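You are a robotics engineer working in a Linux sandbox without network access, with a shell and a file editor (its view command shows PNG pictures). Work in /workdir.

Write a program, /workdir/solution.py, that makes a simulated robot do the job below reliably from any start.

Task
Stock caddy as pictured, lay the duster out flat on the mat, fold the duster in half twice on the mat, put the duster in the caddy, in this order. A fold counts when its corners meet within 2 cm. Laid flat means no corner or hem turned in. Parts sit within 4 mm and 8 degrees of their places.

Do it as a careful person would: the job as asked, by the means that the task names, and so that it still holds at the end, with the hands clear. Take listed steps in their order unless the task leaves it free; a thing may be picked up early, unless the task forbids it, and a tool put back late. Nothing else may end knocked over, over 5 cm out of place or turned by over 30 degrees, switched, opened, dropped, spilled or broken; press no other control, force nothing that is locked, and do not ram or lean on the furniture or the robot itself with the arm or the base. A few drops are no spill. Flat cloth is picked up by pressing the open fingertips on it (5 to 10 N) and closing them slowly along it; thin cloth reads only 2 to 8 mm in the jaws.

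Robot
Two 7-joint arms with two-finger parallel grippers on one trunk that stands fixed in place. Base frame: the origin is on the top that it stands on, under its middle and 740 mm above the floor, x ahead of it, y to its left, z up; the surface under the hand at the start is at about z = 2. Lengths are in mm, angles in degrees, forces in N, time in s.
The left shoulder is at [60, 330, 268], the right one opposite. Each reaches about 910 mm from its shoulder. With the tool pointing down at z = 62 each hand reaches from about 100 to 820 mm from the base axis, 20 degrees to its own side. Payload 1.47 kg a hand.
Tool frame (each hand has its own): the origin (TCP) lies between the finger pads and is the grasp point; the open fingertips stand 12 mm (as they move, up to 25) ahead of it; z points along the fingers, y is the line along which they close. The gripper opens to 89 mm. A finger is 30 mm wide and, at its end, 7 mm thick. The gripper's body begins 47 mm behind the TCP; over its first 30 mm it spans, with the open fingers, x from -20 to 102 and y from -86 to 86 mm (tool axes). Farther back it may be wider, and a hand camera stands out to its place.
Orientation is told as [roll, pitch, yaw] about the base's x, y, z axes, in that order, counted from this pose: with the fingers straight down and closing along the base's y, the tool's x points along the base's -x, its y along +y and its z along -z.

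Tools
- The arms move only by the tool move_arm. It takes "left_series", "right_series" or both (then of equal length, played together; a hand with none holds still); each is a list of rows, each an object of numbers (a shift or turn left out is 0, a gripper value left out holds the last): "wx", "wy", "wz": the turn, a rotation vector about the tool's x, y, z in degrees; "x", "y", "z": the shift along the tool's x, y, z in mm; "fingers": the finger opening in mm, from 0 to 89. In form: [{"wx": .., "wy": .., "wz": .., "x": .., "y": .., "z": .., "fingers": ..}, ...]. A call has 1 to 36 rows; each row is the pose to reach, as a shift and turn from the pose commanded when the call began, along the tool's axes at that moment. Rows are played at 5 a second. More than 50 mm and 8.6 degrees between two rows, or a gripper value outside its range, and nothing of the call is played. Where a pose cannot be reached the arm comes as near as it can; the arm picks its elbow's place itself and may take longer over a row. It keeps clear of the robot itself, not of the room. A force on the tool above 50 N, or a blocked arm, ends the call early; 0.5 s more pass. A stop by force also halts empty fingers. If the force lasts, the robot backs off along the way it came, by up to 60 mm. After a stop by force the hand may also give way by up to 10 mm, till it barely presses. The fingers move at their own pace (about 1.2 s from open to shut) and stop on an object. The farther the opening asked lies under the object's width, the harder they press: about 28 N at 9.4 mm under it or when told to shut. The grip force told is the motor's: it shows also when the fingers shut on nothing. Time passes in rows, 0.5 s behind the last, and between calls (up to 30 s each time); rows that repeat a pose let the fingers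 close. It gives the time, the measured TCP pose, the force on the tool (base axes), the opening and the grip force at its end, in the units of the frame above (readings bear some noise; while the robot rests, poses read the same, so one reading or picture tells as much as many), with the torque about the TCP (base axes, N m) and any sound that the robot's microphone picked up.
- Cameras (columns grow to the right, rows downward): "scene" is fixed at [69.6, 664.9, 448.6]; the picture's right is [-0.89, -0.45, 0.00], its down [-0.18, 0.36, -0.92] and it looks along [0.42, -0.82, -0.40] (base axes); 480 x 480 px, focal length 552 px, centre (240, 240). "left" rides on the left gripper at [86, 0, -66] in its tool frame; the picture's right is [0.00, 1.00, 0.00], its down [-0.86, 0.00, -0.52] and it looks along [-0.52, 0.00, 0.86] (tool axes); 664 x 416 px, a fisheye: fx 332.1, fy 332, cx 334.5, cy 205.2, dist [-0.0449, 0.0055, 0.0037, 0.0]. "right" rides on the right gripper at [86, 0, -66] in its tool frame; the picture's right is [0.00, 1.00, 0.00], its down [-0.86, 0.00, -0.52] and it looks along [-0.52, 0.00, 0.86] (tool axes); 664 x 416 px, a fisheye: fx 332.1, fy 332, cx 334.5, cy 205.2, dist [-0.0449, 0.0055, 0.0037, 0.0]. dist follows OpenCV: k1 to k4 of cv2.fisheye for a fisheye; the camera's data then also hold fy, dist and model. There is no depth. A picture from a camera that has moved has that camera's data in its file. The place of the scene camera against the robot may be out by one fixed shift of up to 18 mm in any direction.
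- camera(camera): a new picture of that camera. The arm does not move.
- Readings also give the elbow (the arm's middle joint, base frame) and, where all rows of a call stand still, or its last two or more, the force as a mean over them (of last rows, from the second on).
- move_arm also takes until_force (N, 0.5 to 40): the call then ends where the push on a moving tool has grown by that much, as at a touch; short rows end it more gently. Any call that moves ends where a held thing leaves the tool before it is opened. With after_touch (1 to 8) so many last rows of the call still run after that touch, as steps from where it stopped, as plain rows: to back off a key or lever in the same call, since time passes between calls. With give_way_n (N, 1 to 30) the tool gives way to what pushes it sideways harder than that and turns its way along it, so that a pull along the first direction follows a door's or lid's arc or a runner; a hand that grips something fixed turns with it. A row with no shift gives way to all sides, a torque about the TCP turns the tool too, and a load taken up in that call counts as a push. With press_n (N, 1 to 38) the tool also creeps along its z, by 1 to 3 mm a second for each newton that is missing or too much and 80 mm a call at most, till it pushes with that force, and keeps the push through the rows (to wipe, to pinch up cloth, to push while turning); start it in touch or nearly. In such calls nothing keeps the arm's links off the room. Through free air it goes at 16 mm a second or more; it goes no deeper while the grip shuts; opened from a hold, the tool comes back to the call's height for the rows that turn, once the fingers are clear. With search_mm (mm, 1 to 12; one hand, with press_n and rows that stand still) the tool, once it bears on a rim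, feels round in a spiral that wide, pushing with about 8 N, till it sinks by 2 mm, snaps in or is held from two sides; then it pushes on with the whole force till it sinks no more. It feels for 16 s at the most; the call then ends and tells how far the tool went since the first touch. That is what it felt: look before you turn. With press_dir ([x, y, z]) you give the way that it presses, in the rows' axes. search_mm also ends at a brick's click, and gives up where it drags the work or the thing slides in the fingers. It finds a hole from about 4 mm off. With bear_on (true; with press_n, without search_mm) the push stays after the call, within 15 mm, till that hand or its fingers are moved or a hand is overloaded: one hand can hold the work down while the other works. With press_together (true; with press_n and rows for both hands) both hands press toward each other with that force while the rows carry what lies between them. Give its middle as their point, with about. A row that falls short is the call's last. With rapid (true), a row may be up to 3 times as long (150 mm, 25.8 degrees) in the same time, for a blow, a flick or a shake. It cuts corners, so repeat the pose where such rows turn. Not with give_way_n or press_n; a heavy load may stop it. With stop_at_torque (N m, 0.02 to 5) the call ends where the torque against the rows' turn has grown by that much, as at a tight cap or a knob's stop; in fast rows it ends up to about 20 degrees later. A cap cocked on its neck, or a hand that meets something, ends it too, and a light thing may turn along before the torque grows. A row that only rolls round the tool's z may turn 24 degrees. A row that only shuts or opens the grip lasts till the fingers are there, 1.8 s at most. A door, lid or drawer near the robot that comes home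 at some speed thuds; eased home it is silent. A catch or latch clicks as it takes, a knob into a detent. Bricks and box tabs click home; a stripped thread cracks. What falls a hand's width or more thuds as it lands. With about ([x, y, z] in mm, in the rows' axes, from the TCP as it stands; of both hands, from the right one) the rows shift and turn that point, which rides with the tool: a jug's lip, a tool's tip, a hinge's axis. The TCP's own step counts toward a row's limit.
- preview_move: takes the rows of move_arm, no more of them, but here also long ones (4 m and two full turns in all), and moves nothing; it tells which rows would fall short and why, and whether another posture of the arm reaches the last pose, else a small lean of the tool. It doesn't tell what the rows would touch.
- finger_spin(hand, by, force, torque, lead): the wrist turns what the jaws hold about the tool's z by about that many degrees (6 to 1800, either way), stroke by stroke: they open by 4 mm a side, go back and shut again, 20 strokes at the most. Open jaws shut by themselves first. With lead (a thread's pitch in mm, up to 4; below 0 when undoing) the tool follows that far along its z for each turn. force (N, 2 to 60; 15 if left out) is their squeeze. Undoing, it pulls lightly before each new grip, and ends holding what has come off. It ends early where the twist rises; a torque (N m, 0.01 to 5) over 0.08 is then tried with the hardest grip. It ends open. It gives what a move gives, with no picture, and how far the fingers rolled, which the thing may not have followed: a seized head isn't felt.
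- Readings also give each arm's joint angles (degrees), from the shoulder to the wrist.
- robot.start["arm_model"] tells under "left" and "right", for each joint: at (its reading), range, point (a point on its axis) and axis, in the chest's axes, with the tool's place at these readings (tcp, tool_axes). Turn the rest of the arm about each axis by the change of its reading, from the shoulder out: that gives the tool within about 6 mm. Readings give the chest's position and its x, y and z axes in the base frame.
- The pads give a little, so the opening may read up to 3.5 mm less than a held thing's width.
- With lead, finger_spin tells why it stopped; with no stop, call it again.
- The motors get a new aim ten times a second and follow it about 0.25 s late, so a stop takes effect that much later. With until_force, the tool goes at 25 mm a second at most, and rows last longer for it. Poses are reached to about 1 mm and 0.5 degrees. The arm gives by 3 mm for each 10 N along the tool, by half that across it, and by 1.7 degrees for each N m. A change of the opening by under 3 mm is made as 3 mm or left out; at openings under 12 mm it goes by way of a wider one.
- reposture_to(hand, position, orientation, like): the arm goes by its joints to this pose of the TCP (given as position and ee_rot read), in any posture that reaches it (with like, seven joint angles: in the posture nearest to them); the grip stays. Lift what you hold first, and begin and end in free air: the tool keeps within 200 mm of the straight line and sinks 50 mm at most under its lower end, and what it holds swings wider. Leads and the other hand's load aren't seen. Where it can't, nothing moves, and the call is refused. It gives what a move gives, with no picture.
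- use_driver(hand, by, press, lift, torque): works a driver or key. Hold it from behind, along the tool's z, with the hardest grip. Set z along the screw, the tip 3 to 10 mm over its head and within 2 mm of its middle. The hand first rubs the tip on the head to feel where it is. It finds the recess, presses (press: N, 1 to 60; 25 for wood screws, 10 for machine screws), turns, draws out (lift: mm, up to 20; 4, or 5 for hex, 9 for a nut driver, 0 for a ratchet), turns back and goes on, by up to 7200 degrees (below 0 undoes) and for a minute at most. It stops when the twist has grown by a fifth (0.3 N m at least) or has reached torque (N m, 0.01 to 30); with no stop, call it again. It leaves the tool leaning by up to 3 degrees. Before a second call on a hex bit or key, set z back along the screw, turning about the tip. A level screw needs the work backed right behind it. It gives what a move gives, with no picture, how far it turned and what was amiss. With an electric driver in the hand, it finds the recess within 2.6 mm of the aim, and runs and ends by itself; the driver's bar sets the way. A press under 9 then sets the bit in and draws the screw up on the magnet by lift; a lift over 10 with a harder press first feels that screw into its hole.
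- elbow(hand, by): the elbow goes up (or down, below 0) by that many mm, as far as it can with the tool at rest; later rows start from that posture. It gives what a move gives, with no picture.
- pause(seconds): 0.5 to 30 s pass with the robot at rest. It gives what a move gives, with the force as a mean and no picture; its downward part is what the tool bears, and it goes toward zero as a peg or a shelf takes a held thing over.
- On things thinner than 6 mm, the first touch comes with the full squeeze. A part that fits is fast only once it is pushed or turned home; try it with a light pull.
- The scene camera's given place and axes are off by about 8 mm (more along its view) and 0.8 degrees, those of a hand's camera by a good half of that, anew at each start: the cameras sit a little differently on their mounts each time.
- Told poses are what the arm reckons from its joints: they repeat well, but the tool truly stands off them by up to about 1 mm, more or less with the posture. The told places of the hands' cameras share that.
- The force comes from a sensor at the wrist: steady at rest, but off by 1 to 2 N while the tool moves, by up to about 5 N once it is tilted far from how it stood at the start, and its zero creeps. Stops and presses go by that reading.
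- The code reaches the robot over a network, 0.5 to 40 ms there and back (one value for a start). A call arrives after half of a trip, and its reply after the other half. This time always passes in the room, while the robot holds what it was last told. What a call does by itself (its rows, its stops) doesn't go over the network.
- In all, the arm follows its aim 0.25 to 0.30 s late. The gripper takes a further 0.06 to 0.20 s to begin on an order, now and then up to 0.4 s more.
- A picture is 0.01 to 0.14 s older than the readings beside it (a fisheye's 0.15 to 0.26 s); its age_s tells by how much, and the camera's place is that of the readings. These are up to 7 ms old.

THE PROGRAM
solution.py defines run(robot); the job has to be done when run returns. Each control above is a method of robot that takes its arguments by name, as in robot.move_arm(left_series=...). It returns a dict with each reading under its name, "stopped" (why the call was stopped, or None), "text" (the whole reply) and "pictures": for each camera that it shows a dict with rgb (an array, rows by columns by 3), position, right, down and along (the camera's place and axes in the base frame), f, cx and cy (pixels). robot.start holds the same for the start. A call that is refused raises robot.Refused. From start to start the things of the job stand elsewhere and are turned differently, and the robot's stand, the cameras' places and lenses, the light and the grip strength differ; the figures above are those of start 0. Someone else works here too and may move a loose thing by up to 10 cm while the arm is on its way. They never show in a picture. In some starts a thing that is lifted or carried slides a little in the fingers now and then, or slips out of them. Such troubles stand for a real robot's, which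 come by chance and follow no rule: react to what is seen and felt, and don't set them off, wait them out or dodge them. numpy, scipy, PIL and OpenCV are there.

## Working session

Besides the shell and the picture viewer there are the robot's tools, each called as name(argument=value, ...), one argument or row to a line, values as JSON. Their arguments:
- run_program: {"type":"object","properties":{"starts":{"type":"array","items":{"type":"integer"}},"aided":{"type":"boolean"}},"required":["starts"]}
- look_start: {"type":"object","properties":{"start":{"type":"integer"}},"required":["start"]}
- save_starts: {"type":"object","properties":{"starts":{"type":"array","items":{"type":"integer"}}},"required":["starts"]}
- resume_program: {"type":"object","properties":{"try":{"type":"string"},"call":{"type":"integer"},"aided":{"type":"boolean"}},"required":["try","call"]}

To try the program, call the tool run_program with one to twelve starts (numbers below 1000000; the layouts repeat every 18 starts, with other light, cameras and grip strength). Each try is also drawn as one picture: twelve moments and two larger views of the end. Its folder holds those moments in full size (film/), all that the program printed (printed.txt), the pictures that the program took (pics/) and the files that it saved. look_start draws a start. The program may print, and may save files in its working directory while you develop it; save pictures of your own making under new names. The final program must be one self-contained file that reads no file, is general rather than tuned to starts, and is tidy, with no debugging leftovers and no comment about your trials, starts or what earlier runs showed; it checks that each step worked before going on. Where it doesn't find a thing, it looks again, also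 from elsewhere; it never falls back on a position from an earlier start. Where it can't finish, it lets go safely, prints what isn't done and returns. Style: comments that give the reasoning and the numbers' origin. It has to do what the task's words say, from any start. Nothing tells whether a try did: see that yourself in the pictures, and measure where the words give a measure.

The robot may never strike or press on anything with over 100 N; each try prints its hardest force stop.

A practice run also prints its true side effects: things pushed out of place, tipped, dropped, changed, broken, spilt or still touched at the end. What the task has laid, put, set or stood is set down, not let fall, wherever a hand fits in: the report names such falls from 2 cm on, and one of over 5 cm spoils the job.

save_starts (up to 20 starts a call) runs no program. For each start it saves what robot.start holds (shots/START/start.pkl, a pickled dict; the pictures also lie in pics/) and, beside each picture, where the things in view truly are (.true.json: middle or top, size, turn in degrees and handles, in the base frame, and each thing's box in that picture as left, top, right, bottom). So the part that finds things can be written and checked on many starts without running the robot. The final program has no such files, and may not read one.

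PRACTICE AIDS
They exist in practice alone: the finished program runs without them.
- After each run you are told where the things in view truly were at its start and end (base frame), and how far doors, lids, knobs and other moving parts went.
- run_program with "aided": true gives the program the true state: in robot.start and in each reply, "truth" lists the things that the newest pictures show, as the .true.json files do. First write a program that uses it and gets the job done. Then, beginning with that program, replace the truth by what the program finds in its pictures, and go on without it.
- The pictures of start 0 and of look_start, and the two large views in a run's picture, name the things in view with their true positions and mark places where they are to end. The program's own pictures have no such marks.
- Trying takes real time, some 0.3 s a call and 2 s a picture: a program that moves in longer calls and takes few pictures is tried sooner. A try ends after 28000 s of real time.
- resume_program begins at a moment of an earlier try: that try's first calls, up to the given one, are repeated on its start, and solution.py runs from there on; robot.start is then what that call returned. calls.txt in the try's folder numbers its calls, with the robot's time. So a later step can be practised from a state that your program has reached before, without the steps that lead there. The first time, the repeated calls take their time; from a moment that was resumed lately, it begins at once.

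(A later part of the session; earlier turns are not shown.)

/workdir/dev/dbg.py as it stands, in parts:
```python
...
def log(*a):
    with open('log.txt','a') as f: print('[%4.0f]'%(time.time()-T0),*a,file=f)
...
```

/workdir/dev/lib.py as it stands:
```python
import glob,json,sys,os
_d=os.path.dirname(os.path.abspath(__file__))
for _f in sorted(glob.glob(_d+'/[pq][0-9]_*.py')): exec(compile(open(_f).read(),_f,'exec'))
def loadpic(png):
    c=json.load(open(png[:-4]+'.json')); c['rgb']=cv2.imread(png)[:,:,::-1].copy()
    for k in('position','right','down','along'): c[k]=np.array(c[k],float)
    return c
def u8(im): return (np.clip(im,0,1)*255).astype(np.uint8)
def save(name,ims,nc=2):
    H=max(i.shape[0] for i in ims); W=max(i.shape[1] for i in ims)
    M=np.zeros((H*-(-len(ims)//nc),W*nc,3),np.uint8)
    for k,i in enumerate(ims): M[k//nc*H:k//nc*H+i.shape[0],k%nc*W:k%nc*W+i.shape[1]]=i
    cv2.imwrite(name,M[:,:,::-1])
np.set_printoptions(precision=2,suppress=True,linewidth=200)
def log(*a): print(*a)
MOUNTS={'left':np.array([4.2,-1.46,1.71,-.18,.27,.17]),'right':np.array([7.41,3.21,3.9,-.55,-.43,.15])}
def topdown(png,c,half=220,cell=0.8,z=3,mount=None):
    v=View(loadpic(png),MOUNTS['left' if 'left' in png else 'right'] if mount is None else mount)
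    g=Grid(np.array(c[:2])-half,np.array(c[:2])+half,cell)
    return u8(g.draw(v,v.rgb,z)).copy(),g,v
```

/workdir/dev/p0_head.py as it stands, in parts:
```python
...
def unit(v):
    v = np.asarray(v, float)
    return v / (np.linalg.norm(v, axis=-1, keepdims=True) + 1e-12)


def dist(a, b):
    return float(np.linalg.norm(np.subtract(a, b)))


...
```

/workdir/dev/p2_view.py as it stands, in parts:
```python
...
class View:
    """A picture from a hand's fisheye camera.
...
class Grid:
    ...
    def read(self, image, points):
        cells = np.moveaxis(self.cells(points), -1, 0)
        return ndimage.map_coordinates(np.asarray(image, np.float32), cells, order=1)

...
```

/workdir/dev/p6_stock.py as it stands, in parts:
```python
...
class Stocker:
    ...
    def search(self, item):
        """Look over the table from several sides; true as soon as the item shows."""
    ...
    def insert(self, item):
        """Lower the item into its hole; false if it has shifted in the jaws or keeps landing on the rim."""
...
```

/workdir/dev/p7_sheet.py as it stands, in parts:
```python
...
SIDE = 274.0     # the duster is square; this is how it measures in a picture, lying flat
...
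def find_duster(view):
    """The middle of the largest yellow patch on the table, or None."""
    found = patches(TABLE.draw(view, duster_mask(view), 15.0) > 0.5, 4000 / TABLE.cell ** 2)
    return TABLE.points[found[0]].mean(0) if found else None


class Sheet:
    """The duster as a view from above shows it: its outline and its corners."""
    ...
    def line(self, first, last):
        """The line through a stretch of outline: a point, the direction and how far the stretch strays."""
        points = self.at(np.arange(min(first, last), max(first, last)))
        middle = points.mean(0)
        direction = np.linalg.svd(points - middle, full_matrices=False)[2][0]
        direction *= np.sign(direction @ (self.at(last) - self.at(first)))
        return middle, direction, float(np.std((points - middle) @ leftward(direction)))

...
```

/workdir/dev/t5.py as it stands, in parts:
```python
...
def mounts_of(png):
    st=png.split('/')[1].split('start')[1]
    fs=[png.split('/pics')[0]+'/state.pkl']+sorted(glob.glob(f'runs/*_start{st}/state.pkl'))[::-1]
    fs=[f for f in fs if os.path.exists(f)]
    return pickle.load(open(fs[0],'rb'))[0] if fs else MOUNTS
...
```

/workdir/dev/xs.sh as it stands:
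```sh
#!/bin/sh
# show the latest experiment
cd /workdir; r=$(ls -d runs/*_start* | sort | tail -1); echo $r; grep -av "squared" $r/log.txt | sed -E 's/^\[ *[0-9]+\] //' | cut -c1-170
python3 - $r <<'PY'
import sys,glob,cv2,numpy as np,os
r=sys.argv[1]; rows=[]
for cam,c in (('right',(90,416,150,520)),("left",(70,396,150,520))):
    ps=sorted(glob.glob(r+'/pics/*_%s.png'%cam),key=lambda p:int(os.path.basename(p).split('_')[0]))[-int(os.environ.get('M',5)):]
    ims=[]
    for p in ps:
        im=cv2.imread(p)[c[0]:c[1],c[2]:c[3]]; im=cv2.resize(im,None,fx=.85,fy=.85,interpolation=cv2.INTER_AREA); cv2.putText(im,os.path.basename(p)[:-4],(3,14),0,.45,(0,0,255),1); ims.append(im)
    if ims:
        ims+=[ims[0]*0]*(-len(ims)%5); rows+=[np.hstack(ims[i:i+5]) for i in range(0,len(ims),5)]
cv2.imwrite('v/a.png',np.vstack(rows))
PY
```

```bash
cd /workdir; M=5 sh dev/xs.sh
```

```text
runs/073_start11
clock 12:19:42
start t 577 [[202,-138,7],[211,-137,7],[485,-134,6],[476,-137,4]] AB 274 DC 274 AD 9 BC 10 AC 283 BD 265 top 18 0.5 open 88.9 21.6
Frame(x=343.39410400390625, y=-72.09092712402344, angle=-0.0696258544921875) [274.97 134.07] [ 0. -1.]
gathered t=595.7 right [460.7, -24.3, 28.4] [-1.8, -0.4, 0.1] F [1.0, 2.4, 4.8] open 13.7 3.3 q [26, 25, 11, 119, -11, 36, -133] 
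pinched [2.5] from [13.7] t 604 [[202,-136,7],[210,-136,7],[482,-142,5],[473,-144,4]] AB 271 DC 272 AD 8 BC 9 AC 280 BD 263 top 19 0.49 open 88.9 2.5
P [117.04 -19.86]
down t 614 [[199,-132,2],[210,-136,2],[201,-137,8],[201,-127,10]] AB 10 DC 11 AD 12 BC 10 AC 8 BD 15 top 26 0.27 open 88.9 2.5
released t 616 [[199,-132,2],[210,-136,2],[201,-137,8],[201,-127,11]] AB 10 DC 11 AD 12 BC 10 AC 8 BD 16 top 20 0.27 open 88.9 19.4
SPREAD 16 xy 13
  PACK 2 [2. 3.] 0.984
edge [243.97  -1.63]
  level r-0.1
lean 4.2 drop 3.7
to 0 pin [246.35 -38.96   7.26] T [-0.14  0.12 -0.03] t=634.8 right [246.3, -30.1, 30.7] [12.9, 0.2, 179.8] F [3.1, 2.1, 8.1] open 6.8 22.8 q [38, 9, 21, 142, -14, 41, 73
shut t 636 [[196,-134,2],[206,-137,2],[199,-137,9],[198,-129,11]] AB 10 DC 10 AD 10 BC 8 AC 8 BD 14 top 44 0.23 open 88.9 5.8
hung t 642 [[186,-217,52],[197,-207,47],[192,-230,59],[199,-227,57]] AB 17 DC 26 AD 16 BC 8 AC 16 BD 22 top 183 0.09 open 88.9 5.0
low t 645 [[187,-176,2],[198,-166,3],[196,-187,4],[195,-180,7]] AB 10 DC 21 AD 15 BC 8 AC 14 BD 15 top 60 0.22 open 88.9 5.0
lower t 647 [[188,-157,3],[202,-161,3],[195,-158,10],[194,-153,11]] AB 11 DC 10 AD 15 BC 5 AC 10 BD 14 top 47 0.24 open 88.9 5.0
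down t 648 [[189,-130,3],[203,-134,4],[194,-129,10],[193,-124,10]] AB 10 DC 12 AD 15 BC 5 AC 9 BD 15 top 46 0.23 open 88.9 5.8
released t 650 [[189,-130,2],[203,-135,3],[194,-130,9],[193,-125,10]] AB 10 DC 12 AD 15 BC 5 AC 9 BD 16 top 28 0.26 open 88.9 21.6
SPREAD 16 xy 15
  PACK 2 [2. 4.] 0.975
```

View /workdir/v/a.png

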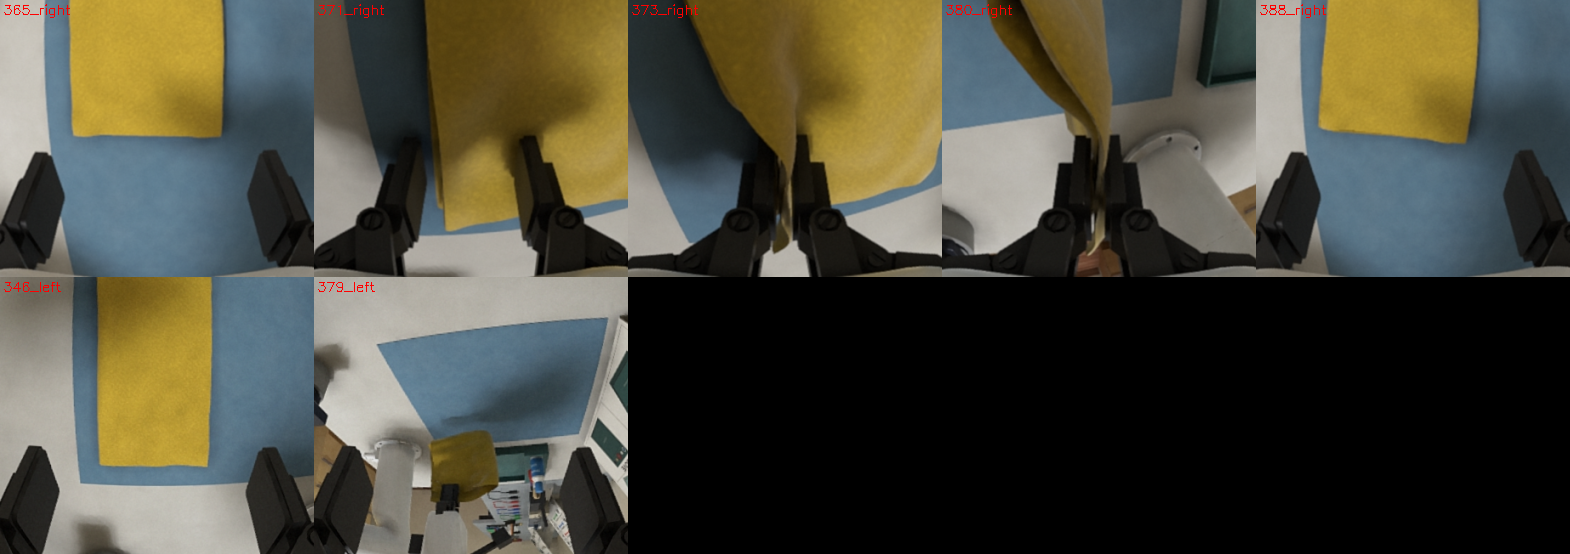

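```bash
cd /workdir; for r in runs/062_start*; do echo $r; grep -a -B2 -A9 "FOLD" $r/log.txt | grep -av "squared\|level" | sed -E 's/^\[ *[0-9]+\] //' | python3 -c "
import sys,re
L=sys.stdin.read().split('\n')
for i,l in enumerate(L):
    if l.startswith('FOLD') and re.search(r'\) 41.0',l) and ('(18,' in l or '(30,' in l or '(42,' in l):
        for k in L[i-2:i+8]:
            if k.startswith(('LOOK','hung3','  PACK')): print('  ',k[:150])
            elif k.startswith('pinched'): print('  ',k[:40])
        print()
"; done
```

```text
runs/062_start1
   LOOK 0.98 t 894 [[227,-391,4],[203,-121,2],[470,-88,9],[499,-352,13]] AB 275 DC 269 AD 271 BC 266 AC 388 BD 376 top 13 0.99 open 88.8 0.0
   pinched [2.7, 2.7] from [13.7, 13.7] t 9
   hung3 t 938 [[205,-272,25],[470,-285,35],[477,-293,30],[211,-297,34]] AB 27 DC 12 AD 266 BC 266 AC 273 BD 259 top 163 0.1 open 2.7 2.7
   LOOK 0.49 t 953 [[205,-237,7],[472,-226,14],[475,-236,20],[210,-233,18]] AB 13 DC 12 AD 267 BC 265 AC 270 BD 262 top 20 0.52 open 88.8 21.6
     PACK 1 [ 0. -1.] 0.983
   pinched [4.0, 4.0] from [14.1, 12.8] t 9

runs/062_start11
   LOOK 0.96 t 513 [[475,-288,2],[203,-259,2],[225,10,4],[495,-16,2]] AB 273 DC 270 AD 274 BC 271 AC 389 BD 380 top 9 0.98 open 88.9 0.0
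   pinched [2.9, 2.9] from [13.0, 12.2] t 5
   hung3 t 561 [[204,-193,29],[212,-187,32],[486,-172,27],[472,-175,32]] AB 269 DC 274 AD 10 BC 15 AC 283 BD 260 top 164 0.1 open 2.9 2.9
   LOOK 0.48 t 576 [[202,-138,7],[211,-137,7],[485,-134,6],[476,-137,4]] AB 274 DC 274 AD 9 BC 10 AC 283 BD 265 top 18 0.5 open 88.9 21.6
     PACK 1 [-3.  1.] 0.983
   pinched [4.0, 8.6] from [12.2, 12.2] t 6

   LOOK 0.96 t 1106 [[214,-3,2],[484,-2,2],[491,-272,2],[215,-269,2]] AB 266 DC 270 AD 270 BC 276 AC 386 BD 379 top 10 0.98 open 88.9 0.0
   pinched [2.5, 2.9] from [12.2, 11.9] t 1
   hung3 t 1152 [[481,-170,26],[475,-188,35],[205,-183,28],[212,-181,25]] AB 269 DC 270 AD 21 BC 8 AC 276 BD 263 top 163 0.1 open 2.9 2.9
   LOOK 0.48 t 1167 [[481,-134,2],[473,-136,3],[203,-137,3],[207,-136,3]] AB 274 DC 270 AD 8 BC 4 AC 278 BD 266 top 14 0.51 open 88.9 22.0
     PACK 1 [-2. -2.] 0.986
   pinched [4.3, 4.0] from [12.2, 13.0] t 1

runs/062_start13
   LOOK 0.98 t 1015 [[230,-74,6],[210,-343,2],[485,-368,2],[504,-97,7]] AB 275 DC 276 AD 270 BC 272 AC 389 BD 383 top 9 0.99 open 88.8 0.0
   pinched [2.4, 2.4] from [13.6, 13.6] t 1
   hung3 t 1059 [[480,-276,25],[214,-276,25],[205,-281,29],[475,-292,33]] AB 19 DC 11 AD 266 BC 270 AC 275 BD 262 top 163 0.09 open 2.4 2.4
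   LOOK 0.49 t 1074 [[480,-237,2],[211,-236,3],[204,-238,2],[476,-234,11]] AB 10 DC 7 AD 269 BC 272 AC 276 BD 265 top 14 0.52 open 88.3 21.6
     PACK 1 [0. 1.] 0.975
   pinched [3.5, 4.5] from [13.1, 14.4] t 1

runs/062_start14
   LOOK 0.98 t 578 [[195,-29,2],[461,21,2],[517,-249,9],[245,-299,2]] AB 275 DC 276 AD 271 BC 277 AC 390 BD 386 top 9 0.99 open 88.9 0.0
   pinched [2.7, 2.3] from [12.1, 12.9] t 6
   hung3 t 623 [[487,-169,29],[478,-173,37],[203,-197,31],[212,-190,25]] AB 276 DC 276 AD 13 BC 13 AC 285 BD 267 top 164 0.09 open 2.7 2.3
   LOOK 0.49 t 638 [[487,-135,3],[479,-137,4],[202,-136,12],[210,-139,8]] AB 277 DC 277 AD 8 BC 9 AC 285 BD 269 top 16 0.51 open 88.9 21.4
     PACK 1 [-3.  6.] 0.977
   pinched [2.0, 2.7] from [12.5, 13.3] t 6

   LOOK 0.95 t 1004 [[223,-285,6],[495,-263,7],[480,3,2],[212,-13,6]] AB 272 DC 266 AD 273 BC 269 AC 386 BD 378 top 11 0.95 open 88.9 0.0
   pinched [2.7, 2.3] from [12.5, 12.1] t 1
   hung3 t 1044 [[207,-173,25],[210,-200,31],[482,-191,31],[482,-176,26]] AB 275 DC 272 AD 28 BC 16 AC 276 BD 273 top 163 0.1 open 2.3 2.3
   LOOK 0.48 t 1059 [[207,-138,3],[209,-140,10],[482,-136,5],[482,-137,3]] AB 275 DC 273 AD 8 BC 2 AC 275 BD 273 top 12 0.49 open 88.9 22.2
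     PACK 1 [-3. -1.] 0.977
   pinched [2.3, 2.3] from [12.5, 12.9] t 1

   LOOK 0.96 t 1437 [[224,-1,9],[215,-268,2],[482,-281,16],[487,-10,2]] AB 263 DC 268 AD 267 BC 271 AC 381 BD 375 top 16 0.96 open 88.9 0.0
   pinched [2.3, 2.3] from [12.5, 12.9] t 1
   hung3 t 1482 [[482,-166,28],[213,-181,26],[207,-202,37],[470,-174,39]] AB 18 DC 24 AD 269 BC 264 AC 277 BD 257 top 164 0.1 open 2.3 2.3

runs/062_start15
   LOOK 0.97 t 1256 [[224,-280,3],[214,-10,4],[486,1,10],[490,-262,18]] AB 267 DC 272 AD 270 BC 263 AC 384 BD 374 top 18 0.98 open 88.7 0.0
   pinched [2.8, 2.5] from [13.3, 13.3] t 1
   hung3 t 1305 [[210,-171,29],[480,-179,26],[477,-188,29],[214,-207,44]] AB 39 DC 10 AD 270 BC 264 AC 268 BD 268 top 165 0.11 open 2.8 2.5
   LOOK 0.48 t 1320 [[207,-133,2],[480,-139,2],[477,-138,14],[213,-125,22]] AB 22 DC 12 AD 273 BC 264 AC 270 BD 268 top 22 0.5 open 88.7 22.3
     PACK 1 [-1. -3.] 0.985
   pinched [3.7, 2.8] from [13.6, 13.6] t 1

runs/062_start2
   LOOK 0.97 t 637 [[454,-54,2],[436,-322,4],[166,-312,3],[177,-40,5]] AB 277 DC 270 AD 269 BC 272 AC 387 BD 383 top 10 0.98 open 88.8 0.0
   pinched [2.8, 2.8] from [12.4, 12.8] t 6
   hung3 t 684 [[428,-242,30],[161,-241,31],[157,-240,29],[428,-232,27]] AB 10 DC 5 AD 267 BC 271 AC 271 BD 267 top 165 0.1 open 2.8 2.8
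   LOOK 0.49 t 698 [[427,-190,8],[158,-188,5],[153,-187,4],[426,-188,4]] AB 5 DC 5 AD 269 BC 273 AC 274 BD 268 top 14 0.52 open 88.4 21.6
     PACK 1 [-1. -1.] 0.984

runs/062_start3
   LOOK 0.98 t 750 [[440,-330,3],[165,-314,2],[181,-44,2],[450,-57,6]] AB 273 DC 270 AD 275 BC 269 AC 386 BD 384 top 9 0.99 open 88.7 0.0
   pinched [2.5, 2.9] from [12.7, 12.7] t 7
   hung3 t 800 [[156,-214,29],[161,-214,26],[429,-222,33],[428,-226,32]] AB 272 DC 268 AD 6 BC 4 AC 273 BD 267 top 165 0.09 open 2.5 2.9
   LOOK 0.49 t 816 [[154,-169,3],[158,-167,2],[432,-164,6],[428,-168,9]] AB 274 DC 274 AD 5 BC 6 AC 278 BD 270 top 15 0.5 open 88.7 22.0
     PACK 1 [-2.  2.] 0.982
   pinched [4.4, 4.4] from [13.1, 13.7] t 8

runs/062_start4
   LOOK 0.97 t 1466 [[233,-84,2],[498,-106,14],[487,-376,4],[210,-351,2]] AB 268 DC 270 AD 266 BC 278 AC 387 BD 378 top 14 0.98 open 88.8 88.8
   pinched [2.7, 2.7] from [11.9, 11.6] t 1
   hung3 t 1514 [[475,-287,28],[475,-300,36],[203,-279,27],[210,-277,24]] AB 265 DC 273 AD 15 BC 8 AC 272 BD 266 top 164 0.11 open 2.7 2.7
   LOOK 0.49 t 1528 [[481,-232,9],[470,-230,24],[201,-237,6],[207,-235,2]] AB 274 DC 270 AD 19 BC 7 AC 280 BD 264 top 24 0.51 open 88.8 21.9
     PACK 1 [-0.  1.] 0.976
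   pinched [1.9, 2.7] from [13.5, 11.6] t 1

runs/062_start5
   LOOK 0.98 t 756 [[234,-388,2],[200,-122,4],[470,-85,2],[509,-356,4]] AB 277 DC 273 AD 268 BC 274 AC 384 BD 388 top 10 0.99 open 88.9 0.0
   pinched [2.7, 2.7] from [12.5, 12.5] t 7
   hung3 t 803 [[213,-277,25],[457,-299,44],[479,-287,32],[212,-290,25]] AB 13 DC 28 AD 246 BC 267 AC 266 BD 246 top 165 0.11 open 2.3 2.3
   LOOK 0.48 t 817 [[210,-235,6],[460,-221,22],[475,-233,13],[208,-237,8]] AB 3 DC 21 AD 251 BC 267 AC 265 BD 253 top 25 0.52 open 88.9 21.7
     PACK 1 [-2. -2.] 0.986
   pinched [4.2, 2.7] from [31.2, 31.5] t 8

   LOOK 0.97 t 1526 [[230,-352,3],[236,-81,2],[512,-85,2],[501,-361,5]] AB 271 DC 276 AD 271 BC 276 AC 388 BD 386 top 11 0.99 open 88.9 0.0
   pinched [2.7, 2.7] from [12.5, 12.5] t 1
   hung3 t 1575 [[211,-270,27],[482,-279,29],[486,-278,32],[214,-284,25]] AB 14 DC 5 AD 271 BC 272 AC 275 BD 268 top 165 0.1 open 2.7 2.7
   LOOK 0.48 t 1590 [[211,-236,5],[482,-236,5],[485,-237,6],[210,-238,8]] AB 4 DC 3 AD 271 BC 275 AC 274 BD 272 top 13 0.53 open 88.5 21.7
     PACK 1 [-1. -4.] 0.989

runs/062_start7
   LOOK 0.97 t 829 [[484,7,7],[218,-9,2],[224,-283,4],[502,-265,2]] AB 273 DC 274 AD 267 BC 279 AC 389 BD 382 top 10 0.98 open 88.4 0.0
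   pinched [2.8, 2.4] from [12.0, 13.2] t 8
   hung3 t 875 [[482,-196,34],[480,-174,28],[207,-160,26],[215,-184,26]] AB 267 DC 273 AD 23 BC 25 AC 277 BD 265 top 164 0.11 open 2.8 2.4
   LOOK 0.48 t 890 [[481,-134,9],[480,-133,2],[207,-106,2],[210,-134,2]] AB 271 DC 274 AD 7 BC 28 AC 276 BD 270 top 17 0.5 open 88.4 22.4
     PACK 1 [-1. -3.] 0.977
   pinched [3.6, 7.6] from [13.2, 14.8] t 9

   LOOK 0.97 t 1386 [[495,-267,2],[223,-280,8],[213,-4,3],[482,0,9]] AB 267 DC 276 AD 272 BC 269 AC 386 BD 381 top 10 0.98 open 88.8 0.0
   pinched [2.4, 2.4] from [12.8, 12.0] t 1
   hung3 t 1440 [[208,-173,34],[211,-172,29],[487,-181,30],[473,-194,31]] AB 266 DC 276 AD 6 BC 19 AC 279 BD 263 top 164 0.11 open 2.4 2.4

runs/062_start8
   LOOK 0.98 t 1378 [[455,-353,6],[188,-366,8],[166,-91,8],[441,-80,8]] AB 273 DC 276 AD 267 BC 275 AC 390 BD 382 top 10 0.98 open 88.7 0.0
   pinched [2.7, 2.7] from [12.9, 11.6] t 1
   hung3 t 1430 [[168,-267,28],[176,-258,31],[444,-245,28],[440,-263,28]] AB 272 DC 268 AD 12 BC 18 AC 277 BD 264 top 164 0.09 open 2.7 2.7
   LOOK 0.48 t 1444 [[170,-219,4],[196,-214,2],[449,-211,3],[441,-220,7]] AB 271 DC 253 AD 27 BC 13 AC 279 BD 245 top 18 0.49 open 88.7 21.8
     PACK 1 [-1.  0.] 0.975

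runs/062_start9
```

```bash
cd /workdir; cat dev/looks.py dev/t13.py dev/t10.py; grep -n "TRAY_\|CADDY_[A-Z]* *[=,]\|^MAT_" dev/p3_fix.py dev/p2_view.py | head; grep -n "class Frame" -A22 dev/p*.py | cut -d- -f3-
```

```text
# picture file of the LOOK at given times: looks.py run t1 t2 ...
import sys,re,glob
run=sys.argv[1]; C=[float(l.split()[1]) for l in open(f'runs/{run}/calls.txt') if 'camera' in l]
P=sorted(glob.glob(f'runs/{run}/pics/*.png'),key=lambda p:int(p.split('/')[-1].split('_')[0]))[-len(C):]
print(*[P[min(range(len(C)),key=lambda k:abs(C[k]-float(t)))] for t in sys.argv[2:]])
# zoomed, contrast-stretched top views of given pictures
import sys; sys.path.insert(0,'dev')
from t5 import *
ims=[]
H=int(os.environ.get('H',150)); Z=float(os.environ.get('Z',8)); K=float(os.environ.get('K',0.6))
for png in sys.argv[1:]:
    v=View(loadpic(png),mounts_of(png)['left' if 'left' in png else 'right'])
    m=find_duster(v); g=Grid(m-H,m+H,K); im=g.draw(v,v.rgb,Z)
    y=im[...,0]+im[...,1]; s=g.draw(v,duster_mask(v),Z)>.5; lo,hi=np.percentile(y[s],(0.5,99.5))
    out=np.where(s[...,None],np.clip((y-lo)/(hi-lo),0,1)[...,None]*[1,1,.6],im*.6)
    ims.append(u8(out))
save('v/a.png',ims,int(os.environ.get('N',3)))
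# feasibility of all cloth plans for each place of the mat
import sys; sys.path.insert(0,'dev')
from t5 import *
import time
class R:
    def __init__(s,st): s.start=pickle.load(open(f'shots/{st}/start.pkl','rb'))
class Fake(Sheet):
    def __init__(s,c,ang=0,size=(274,274)):
        s.box=Frame(*c,ang); s.size=np.array(size,float); s.middle=np.array(c,float); s.share=0.98
        s.quad=s.box.world(np.array([(1,-1),(1,1),(-1,1),(-1,-1)])*s.size/2); s.outline=Sheet.evenly(np.vstack([np.linspace(s.quad[k],s.quad[(k+1)%4],200) for k in range(4)]))
        s.grid=Grid(s.middle-300,s.middle+300,1.); s.mask=(np.abs(s.box.local(s.grid.points))<s.size/2).all(-1); s.depth=ndimage.distance_transform_edt(s.mask)
        s.corners=s.find_corners(); s.sharp=[True]*4; s.hidden=0; s.blunt=np.zeros(4)
def D(st): return {h[0]:(*p.position.astype(int).tolist(),int(p.yaw),int(np.linalg.norm(p.lean))) for h,p in st.items()}
def hems(f,s):
    out={}
    plans=list(f.pair_plans(s))
    for k in range(4):
        mid=(s.quad[k]+s.quad[(k+1)%4])/2
        t=time.time(); pl=f.best([p for p in plans if dist(p[2][0].middle,mid)<40])
        out['flnr'[k]]=pl and (pl[1],pl[2],pl[0].splay)
    return out
if __name__=='__main__':
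  for mat in ((347,-150),(347,-250),(297,-200),(297,-250),(247,-200)):
    b=Bench(R(0)); b.leaflet=(-240,212); b.mat=Frame(*mat,0); b.caddy=Frame(mat[0]+67,mat[1]-325,0); f=Folder(b); print('MAT',mat)
    if 'lay' in sys.argv:
      for way,course in ((1,0),(-1,180),(1,-90),(-1,-90)):
        out=[]
        for tw in twist_choices():
            t=time.time(); pl=f.best(f.lay_plans(Pair(HANG_AT,course+90*way,238.,0,tw),course))
            out.append(pl and (*pl.args[0].middle.astype(int).tolist(),pl.args[0].splay,*pl.args[1:],'%.1fs'%(time.time()-t)))
        print(' lay',way,course,*out)
        ok=[o for o in out[2:]+out[:2] if o]
        if not ok: continue
        c=np.array(ok[0][:2])-95*bearing(course); s=Fake(c)
        print('   stretch',[(pl:=f.best(f.stretch_plans(s,w),0.)) and (pl.args[0],pl.args[3]) for w in range(4)],'next',hems(f,s))
        if course==-90:
            for k in range(4):
                t=time.time(); st=f.best(f.draw_plans(s),0.)
                print('   draw %.1fs'%(time.time()-t),c.round(),st and (D(st[0]),D(st[1])))
                if not st: break
                c=c+middle_of(st[1])-middle_of(st[0]); s=Fake(c)
                if f.on_mat(s.outline): break
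    if 'fold' in sys.argv:
      s=Fake(f.place()); print(' stretch',[bool(f.best(f.stretch_plans(s,w),0.)) for w in range(4)],'next',hems(f,s))
      print(' iron',[(pl:=f.best(f.iron_plans(s,k),OPEN)) and pl[0][0] for k in range(4)])
      if 'only' in sys.argv: continue
      def fold(opening,readings,*choices):
          t=time.time(); pl=f.best(f.fold_plans(*choices,opening),min(opening,50))
          if not pl: print(' fold',opening,None); return None
          st=pl(); print(' fold',opening,pl.args,D(st[0]),D(st[-1]),'%.0f %.0f %.1fs'%(f.leeway(st,min(opening,50)),f.leeway(st[:1],opening),time.time()-t)); return pl.args
      f.fold=fold
      A1=f.fold_once(s)
      if not A1: continue
      for V in (0,1):
        import lib; lib.variant=lambda a,n:V
        A=f.fold_again(Fake(b.mat.world(A1[4]),0,(274,137)))
      if not A: continue
      pl=f.best(f.stow_plans(Fake(b.mat.world(A[4]),0,(137,137)),bearing(A[2]-90*A[3])),44.); pl=pl and pl[0]; print(' stow',pl and (pl.args,D(pl()[0]),D(pl()[4]),D(pl()[-1]),'%.0f'%f.leeway(pl(),44.)))
dev/p3_fix.py:6:MAT_SIZE = np.array([346.0, 356.0])
dev/p3_fix.py:7:MAT_Z = 2.0
dev/p3_fix.py:9:CADDY_TOP = 30.0
dev/p3_fix.py:10:CADDY_FLOOR = 4.0
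dev/p3_fix.py:13:CADDY_SIZE, CADDY_MIDDLE = np.array([256.0, 226.0]), np.array([-97.0, 0.0])
dev/p3_fix.py:14:TRAY_SIZE, TRAY_MIDDLE = np.array([188.0, 216.0]), np.array([-126.0, 0.0])
dev/p2_view.py:146:class Frame(namedtuple("Frame", "x y angle")):
    """Where a thing lies on the table: its own x points away from the robot, its y to the left."""

    def world(self, local):
        local = np.asarray(local, float)
        along = bearing(self.angle)
        return np.array([self.x, self.y]) + local[..., :1] * along + local[..., 1:2] * leftward(along)

    def local(self, points):
        offset = np.asarray(points, float)[..., :2] - [self.x, self.y]
        along = bearing(self.angle)
        return np.stack([offset @ along, offset @ leftward(along)], -1)
```

```bash
cd /workdir; cat dev/t5.py | head -30; cat > dev/t20.py <<'EOF'
# skew of the flat duster from pictures against the truth
import sys,re,glob,subprocess; sys.path.insert(0,'dev')
from t5 import *
for run in sorted(glob.glob('runs/062_*')+glob.glob('runs/06[01]_*')+glob.glob('runs/059_*')):
    L=open(run+'/log.txt',errors='ignore').read().split('\n')
    for i,l in enumerate(L):
        m=re.search(r'LOOK [\d.]+ t (\d+) (\[\[.*\]\])',l)
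        if m and 'True' in L[i+1] and 'FOLD' in L[i+2]:
            png=subprocess.check_output(['python3','dev/looks.py',run[5:],m[1]]).decode().strip(); o=np.array(eval(m[2]),float)[:,:2]
            v=View(loadpic(png),mounts_of(png)['left' if 'left' in png else 'right']); s=Sheet(v,find_duster(v))
            o=np.array([o[np.argmin(np.linalg.norm(o-q,axis=1))] for q in s.quad])
            D=lambda q:(dist(q[1],q[3])-dist(q[0],q[2]))/2**.5
            ix=[int(np.argmin(np.linalg.norm(s.outline-q,axis=1))) for q in s.quad]; n=len(s.outline)
            d=[s.line(a+15,a+(b-a)%n-15)[1] for a,b in zip(ix,np.roll(ix,-1))]
            print(run[5:],m[1],'true %.1f quad %.1f lines %.1f'%(D(o),D(s.quad),SIDE*unit(d[0]-d[2])@unit(d[3]-d[1])))
EOF
python3 dev/t20.py
```

```text
import sys; sys.path.insert(0,'dev')
from lib import *
import pickle
def mounts_of(png):
    st=png.split('/')[1].split('start')[1]
    fs=[png.split('/pics')[0]+'/state.pkl']+sorted(glob.glob(f'runs/*_start{st}/state.pkl'))[::-1]
    fs=[f for f in fs if os.path.exists(f)]
    return pickle.load(open(fs[0],'rb'))[0] if fs else MOUNTS
def draw(png,half=230,z=3):
    v=View(loadpic(png),mounts_of(png)['left' if 'left' in png else 'right'])
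    m=find_duster(v); s=Sheet(v,m,z)
    g=Grid(m-half,m+half,1.0)
    im=u8(g.draw(v,v.rgb,z)).copy()
    rel=None
    P=lambda p:tuple(int(x) for x in g.cells(p)[::-1])
    for c in s.corners:
        cv2.circle(im,P(c.point),4,(255,0,0),1); cv2.putText(im,'%.1f/%d'%(c.flaw,c.blunt),P(c.point+[0,6]),0,.45,(0,0,0),1)
    cv2.putText(im,png[5:].replace('/pics','').replace('_start','s')[:-4]+' %.2f %s (%d,%d)'%(s.share,'FLAT' if s.is_flat() else s.whole,*m),(3,14),0,.45,(0,0,0),1)
    return im,rel,s,P
if __name__=='__main__':
    ims=[draw(f if f.endswith('png') else 'runs/'+f+'.png',200)[0] for f in sys.argv[1:]]
    save('v/a.png',ims,min(4,len(ims)))
059_start1 578 true -5.1 quad -4.2 lines -2.8
059_start10 624 true 2.6 quad 2.9 lines 4.1
059_start12 1189 true -5.8 quad -0.3 lines -2.8
059_start12 2345 true -5.5 quad -4.0 lines -3.0
059_start12 3029 true -8.9 quad -1.4 lines -0.5
059_start12 3563 true -5.6 quad -4.3 lines -5.2
059_start12 4200 true -7.1 quad -4.0 lines -1.5
059_start2 844 true -7.5 quad -3.2 lines -4.7
059_start3 583 true -1.1 quad -1.0 lines -0.4
059_start5 552 true 3.0 quad 2.9 lines -1.1
059_start5 1388 true -3.6 quad -2.9 lines -1.8
059_start6 595 true -6.5 quad -6.1 lines -5.4
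059_start7 650 true 1.4 quad 2.0 lines -0.2
062_start1 894 true 9.1 quad 7.1 lines 5.3
062_start11 513 true -6.4 quad -6.2 lines -2.0
062_start11 1106 true -5.0 quad -4.5 lines -3.9
062_start13 1015 true -4.1 quad -3.5 lines -6.4
062_start14 578 true -2.8 quad -4.5 lines -4.0
062_start14 1004 true 5.9 quad 4.4 lines 7.8
062_start14 1437 true -4.1 quad -5.6 lines -0.9
062_start15 1256 true 7.4 quad 3.9 lines 4.5
062_start2 637 true 2.7 quad 3.2 lines 5.5
062_start3 750 true -1.5 quad 1.0 lines -3.4
062_start4 1466 true -6.3 quad -2.1 lines -5.6
062_start5 756 true -2.5 quad -2.0 lines -4.2
062_start5 1526 true 2.0 quad 2.2 lines 1.4
062_start7 829 true 5.0 quad 6.2 lines 3.7
062_start7 1386 true -3.0 quad 0.3 lines -6.6
062_start8 1378 true -5.8 quad -4.7 lines -4.6
```

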